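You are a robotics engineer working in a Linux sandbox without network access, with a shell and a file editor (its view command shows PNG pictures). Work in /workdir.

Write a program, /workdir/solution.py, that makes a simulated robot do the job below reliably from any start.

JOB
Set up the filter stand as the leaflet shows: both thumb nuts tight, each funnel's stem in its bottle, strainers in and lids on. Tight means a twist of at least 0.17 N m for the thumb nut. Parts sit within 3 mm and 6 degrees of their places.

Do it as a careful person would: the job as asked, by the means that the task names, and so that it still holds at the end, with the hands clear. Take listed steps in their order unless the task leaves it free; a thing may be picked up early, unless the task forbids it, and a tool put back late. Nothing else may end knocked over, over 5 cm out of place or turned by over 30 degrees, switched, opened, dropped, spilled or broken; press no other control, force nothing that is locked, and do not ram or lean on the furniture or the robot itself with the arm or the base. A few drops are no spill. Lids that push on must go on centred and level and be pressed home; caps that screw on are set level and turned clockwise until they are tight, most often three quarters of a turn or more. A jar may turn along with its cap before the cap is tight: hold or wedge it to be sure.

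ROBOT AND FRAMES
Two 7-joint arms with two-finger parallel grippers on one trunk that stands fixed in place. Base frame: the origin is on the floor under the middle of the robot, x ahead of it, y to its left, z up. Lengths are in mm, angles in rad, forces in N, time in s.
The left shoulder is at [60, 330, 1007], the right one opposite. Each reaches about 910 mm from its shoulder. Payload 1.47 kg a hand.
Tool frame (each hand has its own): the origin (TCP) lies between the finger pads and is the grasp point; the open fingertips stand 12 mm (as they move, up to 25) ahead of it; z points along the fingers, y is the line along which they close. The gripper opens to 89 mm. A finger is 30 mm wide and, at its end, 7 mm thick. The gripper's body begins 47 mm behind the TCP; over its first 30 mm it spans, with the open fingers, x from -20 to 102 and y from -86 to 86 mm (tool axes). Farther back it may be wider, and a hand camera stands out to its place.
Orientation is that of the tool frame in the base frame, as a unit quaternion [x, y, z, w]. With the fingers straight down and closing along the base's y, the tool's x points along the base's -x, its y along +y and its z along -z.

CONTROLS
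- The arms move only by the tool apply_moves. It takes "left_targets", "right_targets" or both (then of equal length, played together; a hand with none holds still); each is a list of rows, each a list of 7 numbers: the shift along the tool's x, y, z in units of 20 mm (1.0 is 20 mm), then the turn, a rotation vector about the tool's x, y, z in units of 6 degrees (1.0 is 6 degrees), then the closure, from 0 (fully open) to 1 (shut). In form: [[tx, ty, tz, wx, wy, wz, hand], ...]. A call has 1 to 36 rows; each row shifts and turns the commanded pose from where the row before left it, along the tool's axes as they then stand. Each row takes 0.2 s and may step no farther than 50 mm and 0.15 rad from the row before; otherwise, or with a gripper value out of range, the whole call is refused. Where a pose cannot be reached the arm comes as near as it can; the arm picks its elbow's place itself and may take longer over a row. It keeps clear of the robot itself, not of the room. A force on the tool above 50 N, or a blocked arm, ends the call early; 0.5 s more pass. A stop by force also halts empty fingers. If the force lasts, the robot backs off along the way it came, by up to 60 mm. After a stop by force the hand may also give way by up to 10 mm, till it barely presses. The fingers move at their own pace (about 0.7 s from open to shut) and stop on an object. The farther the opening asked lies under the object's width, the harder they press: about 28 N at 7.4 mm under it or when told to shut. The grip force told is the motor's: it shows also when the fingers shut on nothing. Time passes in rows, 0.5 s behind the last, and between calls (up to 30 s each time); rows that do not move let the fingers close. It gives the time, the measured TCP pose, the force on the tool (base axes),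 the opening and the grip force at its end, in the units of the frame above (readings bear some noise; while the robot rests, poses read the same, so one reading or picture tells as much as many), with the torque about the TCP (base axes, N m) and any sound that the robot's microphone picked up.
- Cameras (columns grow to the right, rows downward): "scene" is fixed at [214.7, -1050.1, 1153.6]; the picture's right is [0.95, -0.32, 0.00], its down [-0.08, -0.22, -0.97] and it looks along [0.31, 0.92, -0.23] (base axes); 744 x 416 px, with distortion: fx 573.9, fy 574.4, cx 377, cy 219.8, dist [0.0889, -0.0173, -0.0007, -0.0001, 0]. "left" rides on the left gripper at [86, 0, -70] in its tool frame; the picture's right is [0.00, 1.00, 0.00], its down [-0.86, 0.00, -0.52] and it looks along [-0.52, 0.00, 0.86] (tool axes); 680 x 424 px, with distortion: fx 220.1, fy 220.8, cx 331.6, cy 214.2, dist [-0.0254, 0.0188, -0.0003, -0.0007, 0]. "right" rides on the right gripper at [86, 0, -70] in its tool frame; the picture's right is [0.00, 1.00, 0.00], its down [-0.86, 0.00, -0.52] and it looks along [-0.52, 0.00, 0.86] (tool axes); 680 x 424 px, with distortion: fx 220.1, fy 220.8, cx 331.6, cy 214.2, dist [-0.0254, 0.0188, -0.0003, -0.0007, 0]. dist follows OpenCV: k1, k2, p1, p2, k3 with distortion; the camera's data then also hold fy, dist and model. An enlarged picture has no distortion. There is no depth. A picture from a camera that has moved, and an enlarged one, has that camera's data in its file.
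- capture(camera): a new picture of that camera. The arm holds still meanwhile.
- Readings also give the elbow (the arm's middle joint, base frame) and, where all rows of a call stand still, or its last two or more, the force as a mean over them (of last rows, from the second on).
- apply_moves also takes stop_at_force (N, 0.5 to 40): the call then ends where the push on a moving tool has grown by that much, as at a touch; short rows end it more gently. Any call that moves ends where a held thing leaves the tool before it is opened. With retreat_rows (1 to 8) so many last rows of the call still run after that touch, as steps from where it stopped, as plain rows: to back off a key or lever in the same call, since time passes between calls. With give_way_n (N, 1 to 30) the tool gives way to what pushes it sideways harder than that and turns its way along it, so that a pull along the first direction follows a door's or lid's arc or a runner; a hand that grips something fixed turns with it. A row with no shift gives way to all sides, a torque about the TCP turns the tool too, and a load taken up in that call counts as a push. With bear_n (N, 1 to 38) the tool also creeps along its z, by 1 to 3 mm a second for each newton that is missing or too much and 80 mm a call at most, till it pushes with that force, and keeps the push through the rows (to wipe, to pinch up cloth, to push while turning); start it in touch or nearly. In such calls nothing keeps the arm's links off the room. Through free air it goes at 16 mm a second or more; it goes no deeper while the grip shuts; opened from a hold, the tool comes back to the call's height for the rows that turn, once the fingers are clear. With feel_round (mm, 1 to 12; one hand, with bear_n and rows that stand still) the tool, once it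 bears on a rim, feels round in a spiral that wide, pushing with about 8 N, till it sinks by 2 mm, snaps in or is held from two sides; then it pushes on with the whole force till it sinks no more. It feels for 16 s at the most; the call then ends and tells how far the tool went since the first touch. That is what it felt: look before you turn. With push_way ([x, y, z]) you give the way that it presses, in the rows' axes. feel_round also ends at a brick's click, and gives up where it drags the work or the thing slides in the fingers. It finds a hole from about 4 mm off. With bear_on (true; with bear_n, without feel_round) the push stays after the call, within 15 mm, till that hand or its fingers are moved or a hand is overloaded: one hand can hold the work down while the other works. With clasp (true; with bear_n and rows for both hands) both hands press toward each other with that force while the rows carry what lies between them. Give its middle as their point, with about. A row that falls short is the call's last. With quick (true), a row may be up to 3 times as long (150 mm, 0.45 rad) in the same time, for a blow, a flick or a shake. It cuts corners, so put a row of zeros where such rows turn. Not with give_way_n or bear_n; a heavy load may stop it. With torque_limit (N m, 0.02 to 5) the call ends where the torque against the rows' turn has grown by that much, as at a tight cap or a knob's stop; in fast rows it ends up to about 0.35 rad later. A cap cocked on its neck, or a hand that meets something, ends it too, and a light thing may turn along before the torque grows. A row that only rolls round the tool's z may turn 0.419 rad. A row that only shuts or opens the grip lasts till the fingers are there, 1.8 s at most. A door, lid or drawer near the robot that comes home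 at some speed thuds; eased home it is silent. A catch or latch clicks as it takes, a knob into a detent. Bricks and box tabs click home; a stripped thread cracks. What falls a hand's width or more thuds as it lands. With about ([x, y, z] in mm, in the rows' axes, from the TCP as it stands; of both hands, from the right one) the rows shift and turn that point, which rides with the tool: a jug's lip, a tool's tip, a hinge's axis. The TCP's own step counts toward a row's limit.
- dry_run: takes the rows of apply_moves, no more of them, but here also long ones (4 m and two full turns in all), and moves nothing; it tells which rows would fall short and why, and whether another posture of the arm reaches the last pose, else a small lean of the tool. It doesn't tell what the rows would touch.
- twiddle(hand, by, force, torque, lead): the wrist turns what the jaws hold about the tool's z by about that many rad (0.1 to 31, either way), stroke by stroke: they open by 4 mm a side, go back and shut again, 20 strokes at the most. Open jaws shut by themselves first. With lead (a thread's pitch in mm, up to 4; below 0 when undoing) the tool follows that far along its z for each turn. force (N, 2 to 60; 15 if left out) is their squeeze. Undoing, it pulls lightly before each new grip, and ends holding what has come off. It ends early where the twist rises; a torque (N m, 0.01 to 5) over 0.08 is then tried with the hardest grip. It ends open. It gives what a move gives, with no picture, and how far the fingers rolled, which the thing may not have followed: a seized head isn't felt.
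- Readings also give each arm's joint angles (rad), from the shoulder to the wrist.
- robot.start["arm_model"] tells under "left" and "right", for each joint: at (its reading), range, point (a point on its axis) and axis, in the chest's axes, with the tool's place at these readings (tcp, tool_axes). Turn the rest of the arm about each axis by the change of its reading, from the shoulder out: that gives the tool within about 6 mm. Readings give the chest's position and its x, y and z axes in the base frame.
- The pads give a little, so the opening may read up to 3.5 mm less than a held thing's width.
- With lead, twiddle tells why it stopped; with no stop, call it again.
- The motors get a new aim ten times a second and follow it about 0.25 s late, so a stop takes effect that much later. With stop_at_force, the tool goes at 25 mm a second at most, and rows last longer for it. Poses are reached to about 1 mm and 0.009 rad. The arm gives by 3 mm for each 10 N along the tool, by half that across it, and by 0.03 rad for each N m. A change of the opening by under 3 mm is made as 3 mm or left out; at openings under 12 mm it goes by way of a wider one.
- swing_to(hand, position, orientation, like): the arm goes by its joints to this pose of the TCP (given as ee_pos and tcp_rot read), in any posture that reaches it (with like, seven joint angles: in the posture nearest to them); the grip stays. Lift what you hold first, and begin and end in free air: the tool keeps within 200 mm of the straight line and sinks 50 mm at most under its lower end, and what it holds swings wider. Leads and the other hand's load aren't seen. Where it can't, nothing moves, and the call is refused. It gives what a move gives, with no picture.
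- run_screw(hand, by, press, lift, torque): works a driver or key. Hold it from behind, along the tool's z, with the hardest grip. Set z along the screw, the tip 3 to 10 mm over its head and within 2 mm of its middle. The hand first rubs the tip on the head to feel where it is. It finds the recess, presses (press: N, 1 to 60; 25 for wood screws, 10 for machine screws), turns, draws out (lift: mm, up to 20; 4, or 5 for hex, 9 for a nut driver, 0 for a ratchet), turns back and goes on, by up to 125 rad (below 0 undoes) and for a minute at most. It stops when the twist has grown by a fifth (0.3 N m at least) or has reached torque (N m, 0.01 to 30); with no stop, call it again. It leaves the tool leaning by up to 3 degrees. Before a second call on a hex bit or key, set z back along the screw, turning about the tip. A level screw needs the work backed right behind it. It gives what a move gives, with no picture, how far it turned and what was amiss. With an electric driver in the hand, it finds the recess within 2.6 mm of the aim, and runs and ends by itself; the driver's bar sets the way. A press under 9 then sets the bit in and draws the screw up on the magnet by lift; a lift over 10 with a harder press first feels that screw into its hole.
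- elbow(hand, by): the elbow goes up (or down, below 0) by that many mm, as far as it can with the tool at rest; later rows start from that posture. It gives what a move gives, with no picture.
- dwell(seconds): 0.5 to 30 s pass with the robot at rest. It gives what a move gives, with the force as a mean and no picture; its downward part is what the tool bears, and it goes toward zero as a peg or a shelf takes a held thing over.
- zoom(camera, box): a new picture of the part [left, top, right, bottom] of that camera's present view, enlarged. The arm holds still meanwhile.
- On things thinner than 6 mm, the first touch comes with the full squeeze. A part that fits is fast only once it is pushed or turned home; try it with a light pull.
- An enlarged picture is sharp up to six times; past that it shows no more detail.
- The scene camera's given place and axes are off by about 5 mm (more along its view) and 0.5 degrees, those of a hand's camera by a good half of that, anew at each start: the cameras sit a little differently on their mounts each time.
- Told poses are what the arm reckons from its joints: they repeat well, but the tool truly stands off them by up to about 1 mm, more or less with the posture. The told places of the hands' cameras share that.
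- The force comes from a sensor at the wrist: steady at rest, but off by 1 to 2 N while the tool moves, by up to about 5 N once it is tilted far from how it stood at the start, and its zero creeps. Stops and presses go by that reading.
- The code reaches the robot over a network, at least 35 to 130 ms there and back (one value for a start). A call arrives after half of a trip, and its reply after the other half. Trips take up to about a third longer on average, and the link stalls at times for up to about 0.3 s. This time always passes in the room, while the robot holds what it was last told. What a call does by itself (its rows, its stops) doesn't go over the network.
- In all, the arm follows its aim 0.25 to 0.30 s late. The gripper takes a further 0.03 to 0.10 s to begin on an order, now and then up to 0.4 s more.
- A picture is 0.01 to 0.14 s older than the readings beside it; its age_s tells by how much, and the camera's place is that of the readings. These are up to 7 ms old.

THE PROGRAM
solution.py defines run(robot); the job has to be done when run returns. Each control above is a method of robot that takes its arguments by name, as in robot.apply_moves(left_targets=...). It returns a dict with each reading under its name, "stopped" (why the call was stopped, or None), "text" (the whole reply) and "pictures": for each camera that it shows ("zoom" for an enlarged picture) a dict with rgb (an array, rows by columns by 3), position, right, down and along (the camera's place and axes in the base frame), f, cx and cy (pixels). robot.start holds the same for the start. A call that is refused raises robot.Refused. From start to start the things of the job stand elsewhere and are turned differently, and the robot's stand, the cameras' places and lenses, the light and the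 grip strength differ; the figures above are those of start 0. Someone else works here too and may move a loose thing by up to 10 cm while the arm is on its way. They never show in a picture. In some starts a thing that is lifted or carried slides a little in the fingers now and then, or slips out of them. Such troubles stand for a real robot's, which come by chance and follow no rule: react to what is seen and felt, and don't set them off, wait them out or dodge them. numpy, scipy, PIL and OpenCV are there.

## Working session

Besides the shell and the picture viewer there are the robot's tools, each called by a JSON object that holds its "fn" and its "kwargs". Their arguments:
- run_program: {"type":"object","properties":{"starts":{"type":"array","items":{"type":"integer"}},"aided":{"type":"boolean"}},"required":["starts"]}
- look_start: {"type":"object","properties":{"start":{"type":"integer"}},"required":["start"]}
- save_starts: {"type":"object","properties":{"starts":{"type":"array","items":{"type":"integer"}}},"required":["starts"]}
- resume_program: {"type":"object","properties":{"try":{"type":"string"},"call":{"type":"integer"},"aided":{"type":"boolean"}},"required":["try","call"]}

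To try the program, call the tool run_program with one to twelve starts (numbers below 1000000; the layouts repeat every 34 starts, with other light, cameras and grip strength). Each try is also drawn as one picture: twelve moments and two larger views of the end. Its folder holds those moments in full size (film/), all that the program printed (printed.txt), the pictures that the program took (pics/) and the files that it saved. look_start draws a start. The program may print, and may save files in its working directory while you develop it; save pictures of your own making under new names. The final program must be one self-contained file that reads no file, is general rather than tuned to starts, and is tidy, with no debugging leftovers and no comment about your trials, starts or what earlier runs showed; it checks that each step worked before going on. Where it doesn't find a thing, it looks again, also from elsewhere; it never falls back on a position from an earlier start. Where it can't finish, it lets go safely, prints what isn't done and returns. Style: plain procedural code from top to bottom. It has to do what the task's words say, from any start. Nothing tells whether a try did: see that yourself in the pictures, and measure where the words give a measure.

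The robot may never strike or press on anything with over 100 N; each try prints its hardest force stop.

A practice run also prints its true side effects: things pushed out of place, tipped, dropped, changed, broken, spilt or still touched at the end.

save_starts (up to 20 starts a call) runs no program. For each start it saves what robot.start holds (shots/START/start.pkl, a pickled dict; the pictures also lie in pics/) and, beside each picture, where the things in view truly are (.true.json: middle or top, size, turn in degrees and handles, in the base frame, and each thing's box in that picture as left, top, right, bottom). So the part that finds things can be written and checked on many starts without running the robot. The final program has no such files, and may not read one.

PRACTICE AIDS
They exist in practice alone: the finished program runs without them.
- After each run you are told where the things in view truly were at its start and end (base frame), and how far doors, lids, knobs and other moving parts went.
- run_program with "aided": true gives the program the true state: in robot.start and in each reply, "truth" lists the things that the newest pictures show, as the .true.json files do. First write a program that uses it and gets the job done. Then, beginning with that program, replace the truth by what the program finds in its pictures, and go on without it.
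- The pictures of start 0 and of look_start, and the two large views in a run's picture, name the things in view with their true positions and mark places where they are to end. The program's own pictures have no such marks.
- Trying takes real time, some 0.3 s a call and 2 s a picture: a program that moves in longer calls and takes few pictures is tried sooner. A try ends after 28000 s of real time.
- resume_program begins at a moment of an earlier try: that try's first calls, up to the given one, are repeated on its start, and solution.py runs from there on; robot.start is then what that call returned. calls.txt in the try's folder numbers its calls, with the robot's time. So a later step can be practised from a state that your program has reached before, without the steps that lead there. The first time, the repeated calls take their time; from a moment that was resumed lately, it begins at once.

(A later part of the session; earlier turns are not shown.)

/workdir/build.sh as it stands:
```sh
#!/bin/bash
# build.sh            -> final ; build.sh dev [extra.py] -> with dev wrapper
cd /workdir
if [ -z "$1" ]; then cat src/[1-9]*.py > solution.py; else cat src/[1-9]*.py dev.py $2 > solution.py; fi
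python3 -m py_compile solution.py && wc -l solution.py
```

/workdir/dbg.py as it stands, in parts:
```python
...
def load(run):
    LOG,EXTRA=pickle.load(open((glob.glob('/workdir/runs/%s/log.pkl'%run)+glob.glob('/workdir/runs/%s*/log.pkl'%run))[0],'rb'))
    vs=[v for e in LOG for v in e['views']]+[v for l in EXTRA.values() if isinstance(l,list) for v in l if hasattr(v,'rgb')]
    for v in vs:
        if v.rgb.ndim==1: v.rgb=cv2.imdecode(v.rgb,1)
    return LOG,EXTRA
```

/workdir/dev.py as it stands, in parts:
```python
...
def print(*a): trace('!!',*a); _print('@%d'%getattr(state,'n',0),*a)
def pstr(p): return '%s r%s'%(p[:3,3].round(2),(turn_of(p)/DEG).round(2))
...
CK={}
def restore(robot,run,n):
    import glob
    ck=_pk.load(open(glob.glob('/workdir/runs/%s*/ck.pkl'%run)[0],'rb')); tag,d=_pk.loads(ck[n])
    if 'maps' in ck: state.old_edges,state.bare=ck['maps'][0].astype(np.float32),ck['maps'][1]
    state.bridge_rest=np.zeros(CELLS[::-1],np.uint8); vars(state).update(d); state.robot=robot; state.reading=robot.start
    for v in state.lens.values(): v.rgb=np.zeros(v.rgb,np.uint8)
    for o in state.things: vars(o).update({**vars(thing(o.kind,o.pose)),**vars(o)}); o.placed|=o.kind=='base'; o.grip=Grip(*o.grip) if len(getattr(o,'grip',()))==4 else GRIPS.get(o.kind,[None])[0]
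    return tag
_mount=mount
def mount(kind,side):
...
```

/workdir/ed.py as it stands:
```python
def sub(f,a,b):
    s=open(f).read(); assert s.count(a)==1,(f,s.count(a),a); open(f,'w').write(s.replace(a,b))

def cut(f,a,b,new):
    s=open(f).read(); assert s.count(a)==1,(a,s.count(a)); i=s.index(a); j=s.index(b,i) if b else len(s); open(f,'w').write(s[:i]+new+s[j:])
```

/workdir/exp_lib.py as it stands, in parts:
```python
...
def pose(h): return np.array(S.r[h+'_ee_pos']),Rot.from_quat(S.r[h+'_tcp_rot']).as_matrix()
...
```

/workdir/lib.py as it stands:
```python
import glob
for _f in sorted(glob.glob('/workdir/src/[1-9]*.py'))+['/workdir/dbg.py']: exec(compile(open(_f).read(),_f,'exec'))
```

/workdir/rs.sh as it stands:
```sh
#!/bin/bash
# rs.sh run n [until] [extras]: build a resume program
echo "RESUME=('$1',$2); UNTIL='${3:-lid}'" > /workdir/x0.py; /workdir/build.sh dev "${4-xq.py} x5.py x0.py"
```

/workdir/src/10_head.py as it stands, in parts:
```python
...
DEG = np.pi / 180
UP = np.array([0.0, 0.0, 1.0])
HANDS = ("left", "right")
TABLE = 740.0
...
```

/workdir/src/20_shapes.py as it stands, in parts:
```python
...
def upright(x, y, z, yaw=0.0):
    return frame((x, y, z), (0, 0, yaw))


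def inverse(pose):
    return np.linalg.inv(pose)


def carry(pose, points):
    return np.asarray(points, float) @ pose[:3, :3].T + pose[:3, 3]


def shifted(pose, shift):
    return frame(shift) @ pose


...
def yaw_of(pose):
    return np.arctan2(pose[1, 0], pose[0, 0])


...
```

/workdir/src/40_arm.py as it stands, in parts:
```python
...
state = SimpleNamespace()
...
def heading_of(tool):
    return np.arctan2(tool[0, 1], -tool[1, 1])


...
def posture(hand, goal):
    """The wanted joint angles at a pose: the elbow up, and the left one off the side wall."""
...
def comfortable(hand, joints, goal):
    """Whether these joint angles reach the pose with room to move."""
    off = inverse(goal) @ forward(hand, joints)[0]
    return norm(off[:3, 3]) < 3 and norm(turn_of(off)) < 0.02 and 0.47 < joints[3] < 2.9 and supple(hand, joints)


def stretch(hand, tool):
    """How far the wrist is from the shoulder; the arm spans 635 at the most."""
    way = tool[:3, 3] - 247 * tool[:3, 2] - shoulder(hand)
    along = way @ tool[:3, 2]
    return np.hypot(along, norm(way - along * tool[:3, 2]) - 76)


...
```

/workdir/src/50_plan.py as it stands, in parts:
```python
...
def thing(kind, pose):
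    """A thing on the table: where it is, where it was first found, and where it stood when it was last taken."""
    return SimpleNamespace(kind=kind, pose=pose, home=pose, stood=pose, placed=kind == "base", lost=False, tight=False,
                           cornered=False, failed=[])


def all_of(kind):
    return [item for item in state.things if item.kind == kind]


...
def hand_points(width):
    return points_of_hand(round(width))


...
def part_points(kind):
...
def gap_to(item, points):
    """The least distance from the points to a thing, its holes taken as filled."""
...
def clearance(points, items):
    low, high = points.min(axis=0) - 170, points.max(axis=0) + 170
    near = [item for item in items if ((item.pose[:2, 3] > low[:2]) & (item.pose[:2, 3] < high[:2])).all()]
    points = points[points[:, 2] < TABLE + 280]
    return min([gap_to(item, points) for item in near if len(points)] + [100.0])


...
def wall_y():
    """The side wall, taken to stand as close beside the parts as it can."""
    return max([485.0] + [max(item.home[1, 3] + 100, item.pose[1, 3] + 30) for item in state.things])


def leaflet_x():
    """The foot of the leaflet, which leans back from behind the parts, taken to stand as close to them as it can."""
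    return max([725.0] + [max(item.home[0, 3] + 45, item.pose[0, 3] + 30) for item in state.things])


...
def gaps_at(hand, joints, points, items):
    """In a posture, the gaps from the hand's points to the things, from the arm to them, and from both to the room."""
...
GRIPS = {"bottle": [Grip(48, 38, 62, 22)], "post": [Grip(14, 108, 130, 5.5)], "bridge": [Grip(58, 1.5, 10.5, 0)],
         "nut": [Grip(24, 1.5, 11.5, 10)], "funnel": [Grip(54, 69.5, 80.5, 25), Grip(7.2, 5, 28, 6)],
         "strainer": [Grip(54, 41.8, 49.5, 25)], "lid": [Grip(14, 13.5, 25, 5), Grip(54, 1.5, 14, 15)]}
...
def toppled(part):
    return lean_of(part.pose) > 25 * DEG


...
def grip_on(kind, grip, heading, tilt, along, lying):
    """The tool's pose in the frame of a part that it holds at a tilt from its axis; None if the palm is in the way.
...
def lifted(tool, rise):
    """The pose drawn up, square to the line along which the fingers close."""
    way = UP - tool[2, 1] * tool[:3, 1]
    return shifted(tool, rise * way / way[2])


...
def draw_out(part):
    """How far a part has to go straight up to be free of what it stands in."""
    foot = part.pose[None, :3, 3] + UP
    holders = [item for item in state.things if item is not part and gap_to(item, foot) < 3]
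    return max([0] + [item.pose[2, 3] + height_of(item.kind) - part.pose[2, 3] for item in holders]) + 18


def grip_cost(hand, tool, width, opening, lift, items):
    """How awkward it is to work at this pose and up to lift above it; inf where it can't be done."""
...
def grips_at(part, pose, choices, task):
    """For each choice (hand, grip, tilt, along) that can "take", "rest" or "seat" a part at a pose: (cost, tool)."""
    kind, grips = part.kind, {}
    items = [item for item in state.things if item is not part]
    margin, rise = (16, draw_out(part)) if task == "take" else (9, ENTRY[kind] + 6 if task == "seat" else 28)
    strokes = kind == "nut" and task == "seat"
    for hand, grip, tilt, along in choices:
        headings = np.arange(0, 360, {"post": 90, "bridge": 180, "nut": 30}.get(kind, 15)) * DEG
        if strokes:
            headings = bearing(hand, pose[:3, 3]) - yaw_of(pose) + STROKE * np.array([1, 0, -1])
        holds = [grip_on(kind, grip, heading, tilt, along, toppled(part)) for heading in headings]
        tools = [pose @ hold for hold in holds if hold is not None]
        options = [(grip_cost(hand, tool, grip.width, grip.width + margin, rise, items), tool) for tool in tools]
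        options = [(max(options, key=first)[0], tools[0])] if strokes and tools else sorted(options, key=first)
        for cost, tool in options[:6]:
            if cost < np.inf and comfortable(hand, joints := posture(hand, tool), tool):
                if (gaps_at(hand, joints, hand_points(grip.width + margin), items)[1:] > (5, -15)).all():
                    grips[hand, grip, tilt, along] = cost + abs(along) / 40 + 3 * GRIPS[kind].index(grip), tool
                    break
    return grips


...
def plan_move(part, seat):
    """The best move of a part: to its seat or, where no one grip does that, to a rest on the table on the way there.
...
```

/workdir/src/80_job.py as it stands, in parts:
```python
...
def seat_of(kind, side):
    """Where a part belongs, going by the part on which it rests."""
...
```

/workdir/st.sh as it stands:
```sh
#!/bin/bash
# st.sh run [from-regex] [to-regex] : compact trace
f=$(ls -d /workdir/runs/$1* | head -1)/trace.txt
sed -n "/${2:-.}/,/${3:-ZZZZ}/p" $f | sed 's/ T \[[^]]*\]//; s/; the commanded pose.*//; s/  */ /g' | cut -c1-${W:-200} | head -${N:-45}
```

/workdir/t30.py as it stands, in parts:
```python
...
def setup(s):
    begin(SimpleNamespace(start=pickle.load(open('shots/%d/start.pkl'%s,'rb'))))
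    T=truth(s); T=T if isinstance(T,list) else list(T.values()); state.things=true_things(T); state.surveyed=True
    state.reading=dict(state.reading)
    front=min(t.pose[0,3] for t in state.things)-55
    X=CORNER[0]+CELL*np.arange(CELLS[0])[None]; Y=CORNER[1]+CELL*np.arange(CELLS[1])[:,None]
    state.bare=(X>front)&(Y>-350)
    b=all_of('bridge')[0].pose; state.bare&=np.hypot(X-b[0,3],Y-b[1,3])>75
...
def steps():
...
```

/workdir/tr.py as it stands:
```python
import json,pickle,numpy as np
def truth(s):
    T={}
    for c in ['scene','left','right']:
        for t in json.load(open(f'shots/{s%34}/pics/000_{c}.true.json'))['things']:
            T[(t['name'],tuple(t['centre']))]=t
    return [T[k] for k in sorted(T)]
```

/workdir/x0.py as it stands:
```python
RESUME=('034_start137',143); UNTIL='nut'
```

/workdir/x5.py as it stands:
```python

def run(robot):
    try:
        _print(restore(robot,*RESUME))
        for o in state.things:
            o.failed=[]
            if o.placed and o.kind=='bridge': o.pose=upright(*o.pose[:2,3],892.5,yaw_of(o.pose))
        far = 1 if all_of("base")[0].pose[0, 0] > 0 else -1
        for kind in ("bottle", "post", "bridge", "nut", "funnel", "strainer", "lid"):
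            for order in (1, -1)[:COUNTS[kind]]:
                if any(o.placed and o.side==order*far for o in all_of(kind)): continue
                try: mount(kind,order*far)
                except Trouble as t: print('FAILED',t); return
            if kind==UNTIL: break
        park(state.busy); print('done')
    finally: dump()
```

View /workdir/runs/038_start144/film.png

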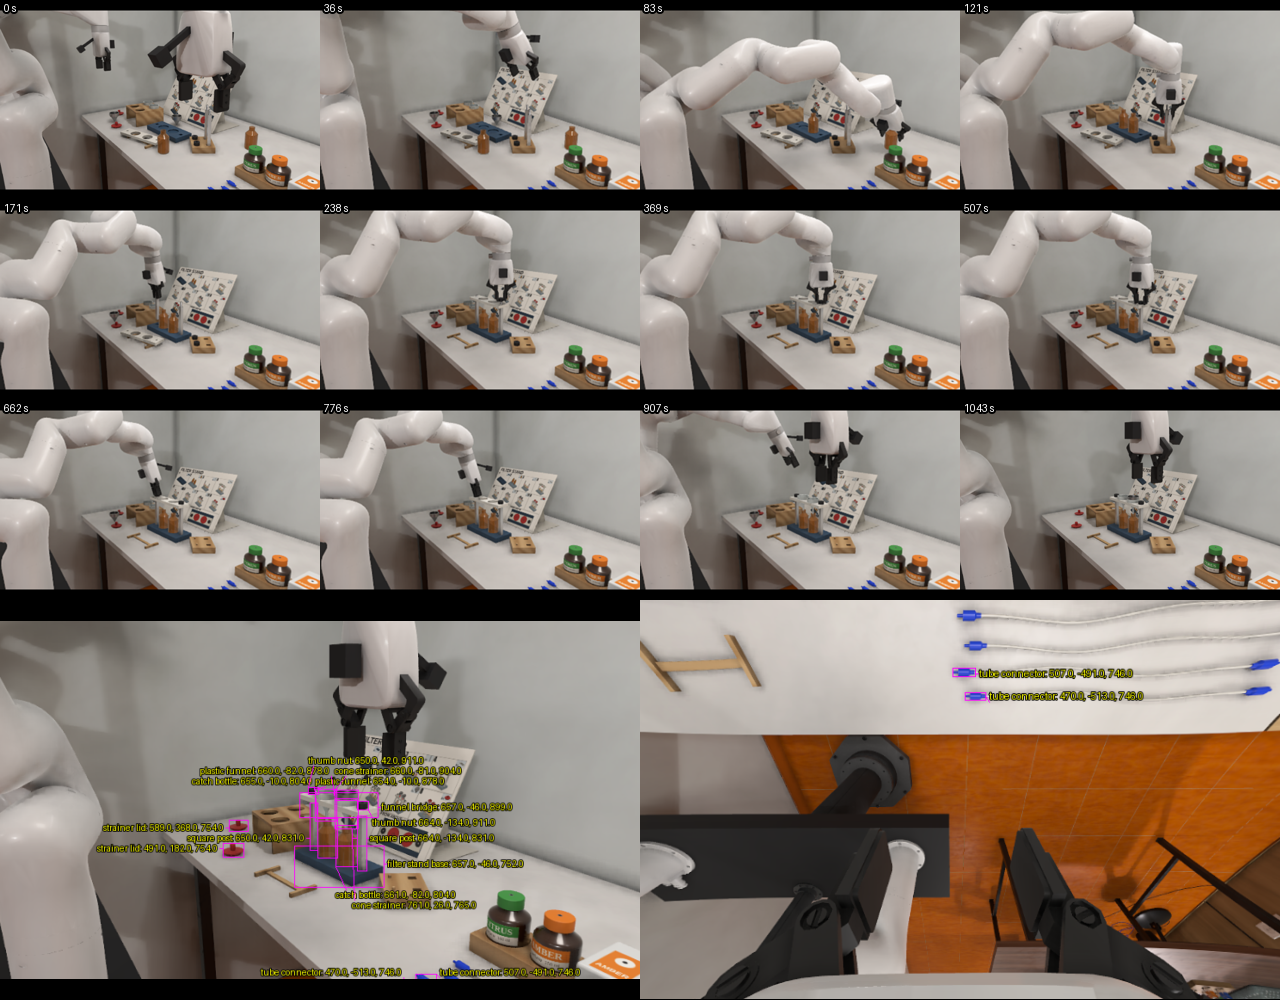

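```bash
cd /workdir && cat > t43.py <<'EOF'
from lib import *
import sys,pickle,glob
src=open('dev.py').read(); exec(src[src.index('def restore'):src.index('_mount=mount')].replace('_pk','pickle'))
run=sys.argv[1]
ck=pickle.load(open(glob.glob('runs/%s*/ck.pkl'%run)[0],'rb'))
tags={n:pickle.loads(ck[n])[0] for n in ck if n!='maps'}
print(tags)
restore(SimpleNamespace(start={}),run,int(sys.argv[2]))
for t in state.things: print(t.kind,pstr(t.pose),t.placed,t.home[:2,3].round())
EOF
python3 t43.py 038_start144 523; python3 -c "
from tr import truth
for t in truth(8): print(t['name'],t['centre'],t['yaw'])"
```

```text
{38: ('mount', 'bottle', -1), 55: ('mount', 'bottle', 1), 81: ('mount', 'post', -1), 116: ('mount', 'post', 1), 136: ('mount', 'bridge', -1), 160: ('mount', 'nut', -1), 174: ('screw', 'right'), 312: ('mount', 'nut', 1), 328: ('screw', 'right'), 477: ('mount', 'funnel', -1), 504: ('mount', 'funnel', 1), 523: ('mount', 'strainer', -1), 525: ('search', 'strainer'), 558: ('mount', 'strainer', 1), 560: ('search', 'strainer'), 570: ('search', 'strainer'), 574: ('search', 'strainer'), 578: ('search', 'strainer'), 582: ('search', 'strainer'), 586: ('search', 'strainer'), 590: ('search', 'strainer'), 594: ('search', 'strainer'), 598: ('search', 'strainer'), 602: ('search', 'strainer'), 606: ('search', 'strainer')}
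base [657.81 -47.06 740.  ] r[ 0.    0.   94.68] True [659. -46.]
rack [659.45 184.62 740.  ] r[ 0.    0.   83.35] False [659. 185.]
bridge [657.5  -46.94 892.5 ] r[  0.     0.   -85.46] True [521. -34.]
lid [589.15 367.55 740.  ] r[0. 0. 0.] False [589. 368.]
lid [492.18 180.93 740.  ] r[0. 0. 0.] False [492. 181.]
bottle [661.13 -82.76 758.  ] r[  0.     0.   -70.38] True [ 535. -191.]
bottle [655.55 -10.95 758.  ] r[  0.     0.   -70.29] True [ 848. -364.]
strainer [516.33 262.63 740.  ] r[0. 0. 0.] False [516. 263.]
strainer [761.26  25.04 740.  ] r[0. 0. 0.] False [761.  25.]
funnel [654.49 -10.65 836.5 ] r[  0.     0.   -55.07] True [704. 220.]
funnel [659.56 -82.28 836.5 ] r[  0.     0.   -40.63] True [695. 140.]
nut [ 664.37 -135.34  904.5 ] r[ 0.    0.   32.92] True [ 683. -210.]
nut [650.01  40.11 904.5 ] r[  0.     0.   -43.21] True [ 650. -260.]
block [ 687.66 -248.57  740.  ] r[  -0.    -0.  -123.3] False [ 688. -249.]
post [ 664.47 -135.04  746.  ] r[  -0.     -0.   -175.61] True [ 722. -236.]
post [650.14  40.66 746.  ] r[  0.     0.   -85.23] True [ 689. -286.]
catch bottle [533.0, -191.0, 786.0] 74.0
catch bottle [846.0, -363.0, 786.0] 129.0
cone strainer [516.0, 264.0, 765.0] -105.0
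cone strainer [761.0, 26.0, 765.0] 81.0
filter stand base [657.0, -46.0, 752.0] -85.0
funnel bridge [519.0, -34.0, 756.0] -71.0
plastic funnel [694.0, 141.0, 791.0] -97.0
plastic funnel [703.0, 221.0, 791.0] -97.0
square post [687.0, -286.0, 831.0] -123.0
square post [720.0, -236.0, 831.0] -123.0
strainer lid [491.0, 182.0, 754.0] 167.0
strainer lid [589.0, 368.0, 754.0] 124.0
thumb nut [648.0, -260.0, 772.0] -123.0
thumb nut [681.0, -210.0, 772.0] -123.0
tube connector [470.0, -513.0, 746.0] 180.0
tube connector [507.0, -491.0, 746.0] 180.0
```

```bash
cd /workdir && cat > t44.py <<'EOF'
from lib import *
import sys,pickle,glob
src=open('dev.py').read(); exec(src[src.index('def restore'):src.index('_mount=mount')].replace('_pk','pickle'))
restore(SimpleNamespace(start={}),'038_start144',558)
part=[s for s in all_of('strainer') if not s.placed][0]
items=[i for i in state.things if i is not part]
g=GRIPS['strainer'][0]
print(leaflet_x(),wall_y(),draw_out(part))
for hand in HANDS:
  for tilt in np.arange(0,60,8):
    row=[]
    for h in np.arange(-90,91,15):
        hold=grip_on('strainer',g,h*DEG,tilt*DEG,0,False)
        if hold is None: row.append('none'); continue
        tool=part.pose@hold
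        reach=max(stretch(hand,tool),stretch(hand,shifted(tool,18*UP)))
        pts=np.vstack([carry(lifted(tool,2),hand_points(70)),carry(lifted(tool,25),hand_points(70))])
        q=posture(hand,tool); ga=gaps_at(hand,q,hand_points(70),items)
        row.append('%3d:%d/%d/%d/%d'%(h,reach,clearance(pts,items),ga[1],ga[2]) if reach<650 else '')
    print(hand,tilt,*[r for r in row if r])
EOF
python3 t44.py; python3 t30.py "[8]"
```

```text
893.4774858004081 485.0 18
left 0
left 8
left 16 -75:649/-1/50/108 -60:636/-5/50/110 -45:627/-5/50/113 -30:622/-6/45/115 -15:623/-4/41/112   0:628/-2/37/116  15:637/-2/35/112
left 24 -75:630/-3/50/111 -60:612/-4/46/111 -45:599/-5/39/114 -30:592/-6/30/120 -15:593/-6/25/129   0:600/-6/23/134  15:614/-8/22/129  30:633/-9/22/120
left 32 -90:645/5/50/99 -75:615/-2/47/112 -60:591/-3/41/113 -45:574/-5/32/116 -30:566/-4/17/122 -15:567/-11/12/131   0:576/-7/9/140  15:593/-10/9/130  30:619/-12/5/121
left 40 -90:639/6/50/97 -75:602/-2/50/110 -60:574/-3/44/114 -45:555/-6/29/117 -30:546/-5/8/124 -15:547/-12/0/135   0:557/-9/-3/142  15:577/-6/-7/131  30:607/-10/-13/123  45:644/-12/-17/117
left 48 -90:635/4/50/94 -75:593/-3/50/109 -60:561/-5/50/116 -45:541/-6/27/119 -30:532/-6/9/142 -15:533/-12/-8/132   0:543/-10/-10/144  15:564/-12/-21/133  30:598/-16/-28/125  45:642/-10/-37/119
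left 56 -90:634/-3/50/91 -75:587/-12/50/106 -60:552/-12/50/114 -45:532/-11/28/120 -30:526/-7/5/126 -15:526/-21/-20/136   0:533/-16/-12/146  15:556/-18/-15/135  30:593/-23/-26/127  45:641/-15/-50/120
right 0
right 8
right 16  15:645/-2/35/112  30:643/-5/36/115  45:647/-5/39/113
right 24 -15:639/-6/25/129   0:624/-6/23/134  15:615/-8/22/129  30:613/-9/22/120  45:618/-6/18/114  60:629/-6/19/111  75:647/-4/26/111
right 32 -30:646/-4/17/121 -15:620/-11/10/130   0:601/-7/9/140  15:590/-10/9/130  30:587/-12/5/121  45:593/-13/0/116  60:608/-6/2/113  75:630/-5/13/112
right 40 -30:636/-5/8/123 -15:604/-12/-4/131   0:582/-9/-3/142  15:569/-6/-7/131  30:567/-10/-13/123  45:573/-12/-17/117  60:590/-5/-16/114  75:616/-7/-1/110
right 48 -30:628/-6/6/125 -15:592/-12/-12/133   0:567/-10/-10/144  15:555/-12/-21/133  30:553/-16/-32/123  45:559/-10/-37/119  60:576/-10/-35/116  75:606/-9/-9/109  90:646/0/4/94
right 56 -30:624/-7/5/126 -15:584/-21/-21/135   0:558/-16/-12/146  15:547/-18/-15/135  30:546/-23/-26/126  45:550/-15/-50/120  60:567/-12/-48/114  75:599/-8/-24/106  90:643/2/3/91Traceback (most recent call last):
  File "/workdir/t30.py", line 49, in <module>
    ch,pick,place,rest=plan_move(part,seat); r=simulate(part,ch,pick,place,rest)
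                       ~~~~~~~~~^^^^^^^^^^^
  File "/workdir/src/50_plan.py", line 313, in plan_move
    places = grips_at(part, part.pose if seat is None else seat, upright_choices, "seat")
  File "/workdir/src/50_plan.py", line 272, in grips_at
    options = [(grip_cost(hand, tool, grip.width, grip.width + margin, rise, items), tool) for tool in tools]
                ~~~~~~~~~^^^^^^^^^^^^^^^^^^^^^^^^^^^^^^^^^^^^^^^^^^^^^^^^^^^^^^^^^^
  File "/workdir/src/50_plan.py", line 248, in grip_cost
    on_rest = (on_plan(state.bridge_rest, points) * (points[:, 2] < TABLE + 15)).any() and tips[:, 2].min() < TABLE + 10
                       ^^^^^^^^^^^^^^^^^
AttributeError: 'types.SimpleNamespace' object has no attribute 'bridge_rest'
```

```bash
cd /workdir && cat >> t44.py <<'EOF'
print()
for hand,tilt,h in (('left',16,-30),('left',16,-15),('left',16,0),('left',24,-60),('left',24,-75),('left',32,-75),('left',32,-80),('left',32,-85),('left',40,-85),('right',24,0),('right',24,60)):
    tool=part.pose@grip_on('strainer',g,h*DEG,tilt*DEG,0,False); P=hand_points(70)
    out=[]
    for lift in (2,25):
      pts=carry(lifted(tool,lift),P)
      for i in items:
        gp=gap_to(i,pts)
        if gp<6:
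            k=np.argmin([gap_to(i,p[None]) for p in pts]); out.append('%d %s %.0f at %s'%(lift,i.kind,gp,P[k].round()))
    print(hand,tilt,h,'%.0f'%max(stretch(hand,tool),stretch(hand,shifted(tool,18*UP))),out)
EOF
python3 t44.py | tail -11; sed -i 's/^    state.bare=(X>front)&(Y>-350)$/    state.bare=(X>front)\&(Y>-350); state.bridge_rest=np.zeros(state.bare.shape,np.uint8)/' t30.py;  python3 t30.py "[8]"
```

```text
left 16 -30 623 ['2 bridge -6 at [ -38.   62. -103.]', '2 funnel -6 at [ -38.   62. -117.]', '25 bridge -2 at [-38.  62. -76.]', '25 funnel -3 at [-38.  62. -90.]']
left 16 -15 623 ['2 bridge -4 at [ -38.   62. -103.]', '2 funnel -4 at [ -38.   62. -117.]', '25 bridge -1 at [-56.  22. -91.]', '25 funnel 3 at [ -38.   62. -103.]']
left 16 0 628 ['2 bridge -2 at [ -56.   22. -104.]', '2 funnel -3 at [ -56.   22. -118.]', '25 bridge -1 at [-56.   0. -91.]', '25 funnel -1 at [ -56.   22. -104.]']
left 24 -60 612 ['2 bridge -2 at [ -25.   62. -103.]', '25 bridge -4 at [-38.  62. -90.]']
left 24 -75 631 ['25 bridge -4 at [-16.  75. -77.]']
left 32 -75 615 ['25 bridge -3 at [ -5.  75. -77.]']
left 32 -80 625 ['25 bridge -0 at [ -5.  75. -77.]']
left 32 -85 635 ['25 bridge 4 at [  5.  75. -77.]']
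left 40 -85 627 ['25 bridge 4 at [ 16.  75. -77.]']
right 24 0 624 ['2 bridge -6 at [ -47.  -22. -118.]', '2 funnel -7 at [ -47.   22. -132.]', '2 nut -3 at [ -56.  -11. -132.]', '2 post 2 at [ -56.  -22. -132.]', '25 bridge -4 at [-47.  22. -91.]', '25 funnel -5 at [ -47.   22. -104.]', '25 nut 1 at [ -56.  -22. -118.]']
right 24 60 630 ['2 bridge -4 at [ -13.  -62. -103.]', '2 funnel -4 at [ -38.  -62. -131.]', '25 bridge -5 at [-38. -62. -90.]', '25 funnel -6 at [ -38.  -62. -103.]']
8 bo:r0-- bo:r3211 po:r02- po:r8-- br:r8-- nu:r0-- nu:r16-- fu:l24p-2- fu:l161- st:l4012 st:l1621 li:r8p1-- li:l8p-2- 11s
route time 0.13906233064059553 0.6101329326629639
```

```bash
cd /workdir && cat > t45.py <<'EOF'
exec(open('t30.py').read().split("if __name__")[0])
rows=[]
for s in range(34):
    setup(s); b=all_of('base')[0]
    print(s,'base',b.pose[:2,3].round(),round(yaw_of(b.pose)/DEG),end=' | ')
    for t in state.things:
        if t.kind in('strainer','lid','funnel','block','rack','bottle','bridge'):
            l=carry(inverse(b.pose),t.pose[:3,3]); d=np.hypot(max(0,abs(l[0])-108),max(0,abs(l[1])-48))
            rows.append((t.kind,s,*t.pose[:3,3],d))
            if d<100 and t.kind in('strainer','lid','funnel','block'): print(t.kind,t.pose[:2,3].round(),'%.0f'%d,end='; ')
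    print()
for k in('strainer','lid','funnel','block','rack','bottle','bridge'):
    a=np.array([r[2:] for r in rows if r[0]==k]); print(k,len(a),'x',np.percentile(a[:,0],[0,10,50,90,100]).round(),'y',np.percentile(a[:,1],[0,10,50,90,100]).round(),'gap',np.sort(a[:,3])[:8].round())
EOF
python3 t45.py
```

```text
0 base [625. -41.] -99 | funnel [751.  33.] 65; 
1 base [679. -57.] 168 | funnel [605.  73.] 64; 
2 base [580.  89.] 150 | lid [404. 182.] 91; 
3 base [636.  29.] 67 | 
4 base [621. -33.] 85 | strainer [522.  22.] 55; 
5 base [570. -34.] -79 | funnel [711.  12.] 99; 
6 base [577.  82.] -79 | 
7 base [707.  41.] 128 | 
8 base [657. -46.] -85 | strainer [761.  26.] 62; funnel [694. 141.] 75; 
9 base [597.  -3.] 111 | 
10 base [617. 200.] 176 | strainer [567. 324.] 72; funnel [556.  64.] 92; lid [425. 278.] 90; 
11 base [574. -29.] -76 | strainer [705. -29.] 79; 
12 base [714. -12.] -107 | funnel [691. 160.] 55; 
13 base [698. -39.] -102 | funnel [576. -46.] 70; 
14 base [569.  95.] 93 | strainer [570. 260.] 57; lid [481. 285.] 91; 
15 base [614. -93.] 85 | funnel [724. -17.] 55; 
16 base [686. -59.] 80 | 
17 base [669.   3.] 106 | strainer [536.  55.] 66; 
18 base [630.  87.] -168 | funnel [650. 210.] 68; 
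19 base [618. -95.] 161 | strainer [539.  44.] 59; 
20 base [608. 107.] -93 | funnel [721. 146.] 63; lid [479. 267.] 100; 
21 base [666. -60.] -38 | strainer [607.  94.] 50; 
22 base [ 648. -103.] 0 | funnel [718.  37.] 92; 
23 base [552. -13.] -89 | strainer [672.  43.] 73; funnel [687. 125.] 94; 
24 base [665.  46.] 6 | strainer [623. 188.] 98; 
25 base [647. -42.] -94 | funnel [760.  43.] 59; 
26 base [581.   2.] -92 | strainer [723.  41.] 93; 
27 base [621. -96.] 2 | 
28 base [613. 147.] -91 | funnel [726. 197.] 64; lid [504. 264.] 63; 
29 base [618.  83.] -153 | 
30 base [630.   8.] -87 | funnel [764. 104.] 91; 
31 base [679. -25.] -11 | lid [640. 107.] 74; 
32 base [731. -65.] -79 | strainer [597.  59.] 72; lid [612. -67.] 69; 
33 base [567.  32.] -134 | strainer [557. 208.] 82; funnel [637. 214.] 77; 
strainer 68 x [367. 481. 594. 780. 875.] y [-29.  58. 292. 447. 534.] gap [50. 55. 57. 59. 62. 66. 72. 72.]
lid 68 x [334. 398. 472. 650. 795.] y [-67. 137. 264. 390. 450.] gap [ 63.  69.  74.  90.  91.  91. 100. 103.]
funnel 68 x [351. 473. 668. 773. 802.] y [-46.  58. 256. 426. 538.] gap [55. 55. 59. 63. 64. 64. 65. 68.]Traceback (most recent call last):
  File "/workdir/t45.py", line 13, in <module>
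    a=np.array([r[2:] for r in rows if r[0]==k]); print(k,len(a),'x',np.percentile(a[:,0],[0,10,50,90,100]).round(),'y',np.percentile(a[:,1],[0,10,50,90,100]).round(),'gap',np.sort(a[:,3])[:8].round())
                                                                                   ~^^^^^
IndexError: too many indices for array: array is 1-dimensional, but 2 were indexed
```

```bash
cd /workdir && cat > t46.py <<'EOF'
exec(open('t30.py').read().split("if __name__")[0])
rng=np.random.default_rng(int(sys.argv[2])); res=[]
def fine(part,step,margin,tstep):
    items=[i for i in state.things if i is not part]; g=GRIPS[part.kind][0]; best=(np.inf,)
    for hand in HANDS:
        for tilt in np.arange(0,60,tstep)*DEG:
            for h in np.arange(0,360,step)*DEG:
                hold=grip_on(part.kind,g,h,tilt,0,False)
                if hold is None: continue
                tool=part.pose@hold; c=grip_cost(hand,tool,g.width,g.width+margin,18,items)
                if c<best[0] and comfortable(hand,q:=posture(hand,tool),tool) and (gaps_at(hand,q,hand_points(g.width+margin),items)[1:]>(5,-15)).all(): best=(c,hand,tilt/DEG,h/DEG)
    return best
for s in eval(sys.argv[1]):
    setup(s); b=all_of('base')[0]; lx=leaflet_x()
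    keep=[t for t in state.things if t.kind in('lid','rack')]
    for part,seat in steps():
        if part.kind=='lid': break
    state.things=[t for t in state.things if t.placed or t.kind=='rack']+[t for t in keep if t.kind=='lid']
    n=0
    while n<12:
        p=b.pose[:2,3]+rng.uniform(-220,220,2); l=carry(inverse(b.pose),(*p,TABLE)); d=np.hypot(max(0,abs(l[0])-108),max(0,abs(l[1])-48))
        if not 50<d<110 or p[0]>min(800,lx-40) or p[0]<b.pose[0,3]-30 or p[1]<-70: continue
        kind=('strainer','funnel','strainer','funnel','lid')[n%5]
        part=thing(kind,upright(*p,TABLE,rng.uniform(0,6.28)))
        if clearance(carry(part.pose,part_points(kind)),[t for t in state.things if not t.placed])<25: continue
        n+=1; saved=list(state.things)
        order=['funnel','strainer','lid']
        state.things=[t for t in saved if not(t.placed and t.kind in order and (order.index(t.kind)>order.index(kind) or (t.kind==kind and t.side!=(1 if b.pose[0,0]>0 else -1))))]+[part]
        a=fine(part,15,16,8)[0]<np.inf; f=a or fine(part,5,16,8)[0]<np.inf; g=f or fine(part,5,9,8)[0]<np.inf
        res.append((a,f,g))
        if not a: print(s,kind,p.round(),'gap %.0f'%d,'base',b.pose[:2,3].round(),round(yaw_of(b.pose)/DEG),f,g,flush=True)
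        state.things=saved
print(len(res),np.mean(res,axis=0))
EOF
(timeout 550 python3 t46.py "range(0,34,2)" 1 > v/o1.txt 2>&1 &) ; timeout 550 python3 t46.py "range(1,34,2)" 2 > v/o2.txt 2>&1; sleep 15; cat v/o1.txt v/o2.txt
```

```text
(no output)
```

```bash
cd /workdir && sleep 5; cat v/o1.txt v/o2.txt; ps aux | grep t46 | head; python3 - <<'EOF'
import re
s=open('/workdir/t46.py').read()
s=s.replace("    n=0\n    while n<12:\n","    n=0; tries=0\n    while n<12 and (tries:=tries+1)<3000:\n")
s=s.replace("        state.things=saved\n","        state.things=saved\n    print('layout',s,n,'%.0f'%time.process_time(),flush=True)\n")
open('/workdir/t46.py','w').write(s)
EOF
timeout 100 python3 t46.py "[8,0]" 1
```

```text
agent    12262  0.0  0.0   4320  2652 ?        S    21:20   0:00 grep t46
8 funnel [756. -28.] gap 52 base [657. -46.] -85 False False
layout 8 12 4
layout 0 12 5
24 [0.95833333 0.95833333 0.95833333]
```

```bash
cd /workdir && sed -i 's/while n<12 and/while n<40 and/' t46.py && (timeout 500 python3 t46.py "range(0,34,2)" 1 > v/o1.txt 2>&1 &) ; timeout 500 python3 t46.py "range(1,34,2)" 2 > v/o2.txt 2>&1; sleep 25; grep -hv layout v/o1.txt v/o2.txt; grep -h layout v/o1.txt v/o2.txt | awk '{printf "%s:%s ",$2,$3}'
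```

```text
8 strainer [771. -53.] gap 65 base [657. -46.] -85 True True
8 funnel [764. -41.] gap 59 base [657. -46.] -85 True True
10 strainer [780. 177.] gap 56 base [617. 200.] 176 False False
640 [0.9953125 0.9984375 0.9984375]
25 funnel [757.   1.] gap 59 base [647. -42.] -94 True True
578 [0.9982699 1.        1.       ]
0:40 2:40 4:0 6:40 8:40 10:40 12:40 14:40 16:40 18:40 20:40 22:40 24:40 26:40 28:40 30:40 32:40 1:40 3:40 5:40 7:9 9:40 11:40 13:40 15:40 17:0 19:40 21:9 23:40 25:40 27:40 29:40 31:40 33:40 
```

```bash
cd /workdir && python3 - <<'EOF'
from ed import sub
sub('src/50_plan.py','''    for hand, grip, tilt, along in choices:
        headings = np.arange(0, 360, {"post": 90, "bridge": 180, "nut": 30}.get(kind, 15)) * DEG
''','''    step = {"post": 90, "bridge": 180, "nut": 30}.get(kind, 5 if task == "take" and not toppled(part) else 15)
    for hand, grip, tilt, along in choices:
        headings = np.arange(0, 360, step) * DEG
''')
sub('src/50_plan.py','options[:6]','options[:90 // step + 2]')
EOF
grep -n "options\[" src/50_plan.py; cat >> t44.py <<'EOF'
t=time.time(); r=plan_move(part,seat_of('strainer',1)); print(r[0][0],r[0][2]/DEG,heading_of(r[1])/DEG,heading_of(r[2])/DEG,time.time()-t)
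EOF
python3 t44.py | tail -1; ./rs.sh 038_start144 558 lid ""; (python3 t30.py "range(0,34,2)" > v/o1.txt 2>&1 &); python3 t30.py "range(1,34,2)" > v/o2.txt; sleep 10; cat v/o1.txt v/o2.txt
```

```text
275:        for cost, tool in options[:90 // step + 2]:
left 40.0 -84.99998558631337 -40.2214496209356 1.1084680557250977
1800 solution.py
0 bo:r0-- bo:r0-- po:r32-1 po:r81- br:r01- nu:r16-1 nu:r01- fu:l16p-2- fu:l24-- st:l8-- st:l1611 li:r8p11- li:l16p111 16s
2 bo:l0p-1- bo:r0p11- po:l16p11- po:r0p1-- br:l0p-1- nu:l8-- nu:r0p1-- fu:l0p-2- fu:l011 st:l8-1 st:l0-1 li:l0-1 li:l011 15s
4 bo:r0-1 bo:r01- po:r16-- po:r0-- br:r01- nu:r161- nu:r0-- fu:l8p-1- fu:r0p111 st:r16-- st:l16p13- li:r8p11- li:r8-- 19s
6 bo:r0-- bo:r0-1 po:r0-- po:r16-1 br:l0p11- nu:r0p1-2 nu:l16p111 fu:l811 fu:l01- st:l0-1 st:l24-1 li:l0-1 li:l011 16s
8 bo:r0-- bo:r3211 po:r02- po:r8-- br:r8-- nu:r0-- nu:r16-- fu:l24p-2- fu:l161- st:l32-- st:l1621 li:r8p1-- li:l8p-2- 15s
10 bo:l8p-1- bo:l0-1 po:l16-- po:r16p1-2 br:l0p111 nu:l81- nu:r24p1-1 fu:l0p11- fu:l16-1 st:l0-1 st:l0-- li:l011 li:l011 17s
12 bo:r24-- bo:r8-- po:r32-1 po:r81- br:r8/-40-- nu:r482- nu:r81- fu:r40-2 fu:l40p121 st:l2431 st:l2413 li:l24-- li:r24p11- 14s
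14 bo:r0-- bo:l0p-1- po:r0p1-- po:r24-- br:l0p-1- nu:r0p1-- nu:r24-1 fu:l0p11- fu:l011 st:l0-- st:l011 li:l0-1 li:l011 19s
16 bo:r8-- bo:r0-1 po:r32-- po:r8-- br:r16-- nu:r24-- nu:r0-- fu:r24-- fu:l32p-2- st:l24-- st:r8p1-- li:l16p-31 li:r8p11- 15s
18 bo:r16-1 bo:r0-- po:l32p11- po:r0p1-1 br:l0p11- nu:l16-- nu:r0p1-1 fu:l8p11- fu:l16-- st:l81- st:l011 li:l811 li:l011 16s
20 bo:l0p-1- bo:r0p1-- po:l32p-1- po:r0p1-1 br:l0p11- nu:l16-1 nu:r0p1-1 fu:l8p11- fu:l81- st:l0-1 st:l011 li:l011 li:l011 18s
22 bo:r01- bo:r0-- po:r161- po:r0-1 br:r0-1 nu:r24-1 nu:r0-- fu:r24-1 fu:r8-- st:r8-- st:l24p-2- li:r8p111 li:l16p-11 15s
24 bo:l8p-1- bo:r8p1-- po:r40-- po:r16-- br:l8p-1- nu:l40-- nu:r0p1-- fu:l16p-1- fu:l811 st:l16-1 st:l16-1 li:l16-- li:l0-1 14s
26 bo:r161- bo:r0-- po:r8-- po:r0-- br:r0-- nu:r8-1 nu:r01- fu:l8p-11 fu:l0-- st:l16-1 st:l0-1 li:l011 li:l0-- 17s
28 bo:l0p-1- bo:l0-- po:l16-1 po:r8p1-1 br:l0p11- nu:l011 nu:l011 fu:l011 fu:l16-- st:l03- st:l0-1 li:l01- li:l0-- 17s
30 bo:r0-- bo:r0-1 po:r16-- po:r1611 br:l0p11- nu:r0p1-- nu:r16-1 fu:l16p111 fu:l81- st:l8-1 st:l40-1 li:l8-1 li:l011 15s
32 bo:r8-- bo:r161- po:r161- po:r24-- br:l40p-1- nu:r24p2-- nu:r32-- fu:l40p-23 fu:l321- st:r16p1-- st:r241- li:r16-- li:r24-- 15s
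route time 0.11030090300179653 0.7846705913543701
1 bo:r16-1 bo:r0-- po:r2422 po:r0-- br:r81- nu:r32-- nu:r0-- fu:r24-- fu:r8-1 st:l32p11- st:l161- li:r16p12- li:l16p111 15s
3 bo:l0p-1- bo:r0p1-1 po:l16p111 po:r0p1-1 br:l0p11- nu:l0-- nu:r0p1-1 fu:l8p11- fu:l8-- st:l8-1 st:l811 li:l8-1 li:l813 15s
5 bo:r0-- bo:r0-1 po:r0-- po:r0-1 br:l0p11- nu:r0p1-1 nu:r0-- fu:l16p-1- fu:l011 st:l8-- st:l16-- li:l811 li:l0-2 15s
7 bo:r241- bo:l8p-1- po:r24p1-2 po:r16-- br:l16p11- nu:r40p112 nu:r32-- fu:l24p111 fu:l1611 st:l24-1 st:l24-- li:l2412 li:l81- 14s
9 bo:r01- bo:r0-- po:r0-- po:r0-- br:l0p-1- nu:r0p1-- nu:r0-- fu:l16p-11 fu:l8-1 st:l811 st:l011 li:l811 li:l011 14s
11 bo:r0-1 bo:r0-1 po:r0-- po:r0-1 br:l0p11- nu:r0p1-2 nu:r0-- fu:l8p-1- fu:l011 st:r8p111 st:l0p-21 li:r0p1-- li:l0p-11 16s
13 bo:l16p-1- bo:r8p1-2 po:r32-1 po:r0-- br:r24-1 nu:r40-- nu:r01- fu:r24-- fu:l32p-2- st:l242- st:l24-- li:r16p11- li:l24p113 15s
15 bo:r0-- bo:r0-- po:r8-1 po:r8-- br:r0-- nu:r011 nu:r011 fu:r81- fu:l24p-2- st:l8-- st:l16-- li:r0p1-- li:r16-- 16s
17 bo:r81- bo:r8-- po:r8-- po:r16-- br:l16p11- nu:r8p1-1 nu:r2412 fu:l24p121 fu:l811 st:r16p11- st:l8p111 li:r16p11- li:l8p-11 17s
19 bo:r0-- bo:l0p-1- po:r8p1-- po:r0-- br:r0-- nu:r8-- nu:r0-- fu:l24p-2- fu:l811 st:r0p1-- st:r01- li:l24p11- li:l811 16s
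21 bo:r0-- bo:r0-- po:r161- po:r0-- br:l16p11- nu:r16p1-- nu:r0-- fu:l32p-2- fu:l1611 st:r16p1-1 st:l16p-2- li:l24-- li:r16p1-- 15s
23 bo:l0p-1- bo:r0p1-1 po:r0-- po:r0-- br:r0-- nu:r0-- nu:r0-1 fu:l0p111 fu:l01- st:l0-- st:l011 li:r0p12- li:l0p111 19s
25 bo:r241- bo:r0-- po:r16-1 po:r01- br:r0-- nu:r16-1 nu:r0-- fu:l16p12- fu:l24-- st:l16-1 st:r0p11- li:r8-- li:l16p111 16s
27 bo:r0-- bo:r0-- po:r82- po:r0-- br:r0-- nu:r16-- nu:r0-- fu:r8-- fu:l16p121 st:r8p112 st:l8p-2- li:r0p1-- li:l8p-11 15s
29 bo:l16p-1- bo:r0p1-1 po:r32-- po:r8-- br:l0p11- nu:l16-1 nu:r0p1-1 fu:l0p111 fu:l011 st:l0-1 st:l0-1 li:l0-1 li:l24-3 15s
31 bo:r16-- bo:r0-- po:r321- po:r81- br:r16-- nu:r40-3 nu:r01- fu:l32p-23 fu:l16-- st:l24-- st:l1611 li:r16p11- li:r81- 15s
33 bo:l0p-1- bo:r0p1-1 po:r16-- po:r0-- br:r0-- nu:l16p-11 nu:r0p1-- fu:l0p-2- fu:l0-- st:l0-1 st:l011 li:l011 li:r8p111 20s
route time 0.09190449696355955 0.7207238674163818
```

```bash
cd /workdir && sed -i 's/options\[:90 \/\/ step + 2\]/options[:12]/' src/50_plan.py && ./rs.sh 038_start144 558 lid ""
```

```text
1800 solution.py
```

{"fn": "resume_program", "kwargs": {"try": "038_start144", "call": 558}}

```text
start 144: the program ran to its end; ended at 1052 s after 84 calls; force stops 0; side effects: none; picture: runs/039_start144/film.png
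truly, at the start (base frame, mm): filter stand base middle [657.0, -46.0, 752.0], turned -85.0 degrees; funnel bridge middle [519.0, -34.0, 756.0], turned -71.0 degrees; square post middle [720.0, -236.0, 831.0], turned -123.0 degrees; catch bottle middle [533.0, -191.0, 786.0], turned 74.0 degrees; plastic funnel middle [703.0, 221.0, 791.0], turned -97.0 degrees; cone strainer middle [516.0, 264.0, 765.0], turned -105.0 degrees; strainer lid middle [491.0, 182.0, 754.0], turned 167.0 degrees; square post middle [687.0, -286.0, 831.0], turned -123.0 degrees; catch bottle middle [846.0, -363.0, 786.0], turned 129.0 degrees; plastic funnel middle [694.0, 141.0, 791.0], turned -97.0 degrees; cone strainer middle [761.0, 26.0, 765.0], turned 81.0 degrees; strainer lid middle [589.0, 368.0, 754.0], turned 124.0 degrees; thumb nut middle [681.0, -210.0, 772.0], turned -123.0 degrees; thumb nut middle [648.0, -260.0, 772.0], turned -123.0 degrees; funnel rack middle [659.0, 186.0, 779.0], turned -97.0 degrees; tube connector middle [470.0, -513.0, 746.0], turned 180.0 degrees
truly, at the end (base frame, mm): filter stand base middle [657.0, -46.0, 752.0], turned -85.0 degrees; funnel bridge middle [657.0, -46.0, 899.0], turned -85.0 degrees; square post middle [665.0, -134.0, 831.0], turned -175.0 degrees; catch bottle middle [661.0, -82.0, 804.0], turned 4.0 degrees; plastic funnel middle [656.0, -10.0, 878.0], turned -151.0 degrees; cone strainer middle [662.0, -81.0, 904.0], turned -115.0 degrees; strainer lid middle [662.0, -80.0, 938.0], turned 137.0 degrees; square post middle [650.0, 42.0, 831.0], turned -87.0 degrees; catch bottle middle [655.0, -10.0, 804.0], turned 58.0 degrees; plastic funnel middle [661.0, -81.0, 878.0], turned -136.0 degrees; cone strainer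 middle [655.0, -10.0, 904.0], turned 126.0 degrees; strainer lid middle [655.0, -10.0, 938.0], turned 109.0 degrees; thumb nut middle [665.0, -134.0, 911.0], turned 19.0 degrees; thumb nut middle [650.0, 42.0, 911.0], turned -60.0 degrees; tube connector middle [470.0, -513.0, 746.0], turned 180.0 degrees; tube connector middle [507.0, -491.0, 746.0], turned 180.0 degrees
('mount', 'strainer', 1)
@642 done
```

```bash
cd /workdir && W=190 N=22 ./st.sh 039_start144 558 585; ./build.sh dev
```

```text
===== strainer 1 @558 real 998 cpu 1 rss 95
 grip left w 54 tilt 40 along 0 head -85 -40 from [760.84 25.07 740.12] r[-0.02 -0.06 -0. ] rest None 1.3s
 #559 942s travel r 2 [659.2, -81.3, 982.8] F [-0.1, -0.7, 0.7] w 62.8 0.1 Ey -263 J [ 0.5 0.4 -0.1 1.6 0.1 0.9 -0.3] 
 #560 945s swing r 0 [421.2, -469.4, 1099.9] F [0.1, -0.4, 1.0] w 62.8 0.1 Ey -316 J [-0.4 -0.3 -0. 2. -0. 1.5 -0.4] 
 #561 947s travel r 2 [419.1, -470.8, 1099.7] F [0.3, -0.5, 1.0] w 62.8 0.0 Ey -317 J [-0.4 -0.3 -0. 2. -0. 1.5 -0.4] 
 #562 949s travel l 2 [480.0, 300.1, 1400.2] F [-0.4, -2.7, 0.7] w 70.4 0.1 Ey 241 J [-0.4 -0.8 0.3 2. 0.5 0.6 -0.3] 
 #563 950s swing l 0 [686.8, 279.6, 1278.4] F [2.4, -0.5, -1.4] w 70.4 0.0 Ey 339 J [-0.1 0.1 0. 1.4 0.8 1. -0.9] 
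 #564 952s swing l 0 [745.0, 36.0, 983.9] F [3.2, 1.1, -2.3] w 70.4 0.0 Ey 242 J [ 0.4 0.9 -0.5 0.8 1.1 1.4 -1.5] 
 #565 954s travel l 7 [760.0, 29.2, 842.5] F [2.0, 1.3, -2.1] w 70.4 0.0 Ey 235 J [ 0.4 1.1 -0.4 0.9 1.1 1.2 -1.7] 
 fit0 @566 seen_loose strainer [760.63 25.12 740.12] r[-0.02 -0.06 -0. ] d [-0.2 0. 0. ] s 0.72 w 0.60
 fit1 @566 seen_loose strainer [760.7 25.15 740.65] r[ 0.1 -0.13 0. ] d [-0.1 0.1 0.5] s 0.75 w 0.62
 #567 956s take l 2 [760.6, 29.4, 823.8] F [2.4, 1.7, -2.4] w 70.4 0.0 Ey 235 J [ 0.4 1.2 -0.4 0.9 1.1 1.2 -1.7] 
 #568 957s take l 5 [759.7, 29.3, 808.7] F [2.6, 1.4, -2.4] w 70.4 0.1 Ey 233 J [ 0.4 1.2 -0.4 0.9 1.1 1.1 -1.7] 
 fit2 @569 seen_loose strainer [760.67 25.01 740.12] r[-0.02 -0.06 -0. ] d [ 0. -0.1 0. ] s 0.72 w 0.60
 fit3 @569 seen_loose strainer [760.71 25.08 740.42] r[ 0.12 -0.1 0. ] d [ 0.1 -0. 0.3] s 0.74 w 0.61
 #570 959s set_opening l 4 [759.8, 29.3, 809.0] F [2.8, 1.2, -2.0] w 52.4 19.3 Ey 233 J [ 0.4 1.2 -0.4 0.9 1.1 1.1 -1.7] 
 #571 960s move_on l 3 [760.2, 28.8, 827.2] F [2.7, 1.6, -2.3] w 52.4 17.0 Ey 231 J [ 0.4 1.2 -0.4 0.9 1.2 1.2 -1.7] 
 #572 963s travel l 7 [747.3, 34.6, 968.9] F [2.6, 0.9, -2.5] w 52.4 16.7 Ey 243 J [ 0.4 0.9 -0.4 0.9 1.1 1.3 -1.5] 
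 #573 964s swing l 0 [719.4, 49.0, 990.9] F [2.1, 0.6, -0.8] w 52.4 17.1 Ey 245 J [ 0.5 0.5 -0.3 1.4 0.8 0.8 -1.1] 
 #574 966s swing l 0 [617.1, 23.3, 1012.4] F [1.9, -0.1, -0.9] w 52.4 16.6 Ey 277 J [ 0.7 0.2 -0.2 2. 0.5 0.3 -0.6] 
 #575 967s travel l 2 [618.2, 22.4, 1013.4] F [2.0, -0.3, -1.3] w 52.4 16.8 Ey 277 J [ 0.7 0.2 -0.2 2. 0.5 0.3 -0.6] 
 fit4 @576 look_in_hand strainer [620.08 18.85 944.66] r[-0.01 0.6 44.5 ] d [-1.2 -0.4 0.1] s 0.71 w 0.58
1783 solution.py
```

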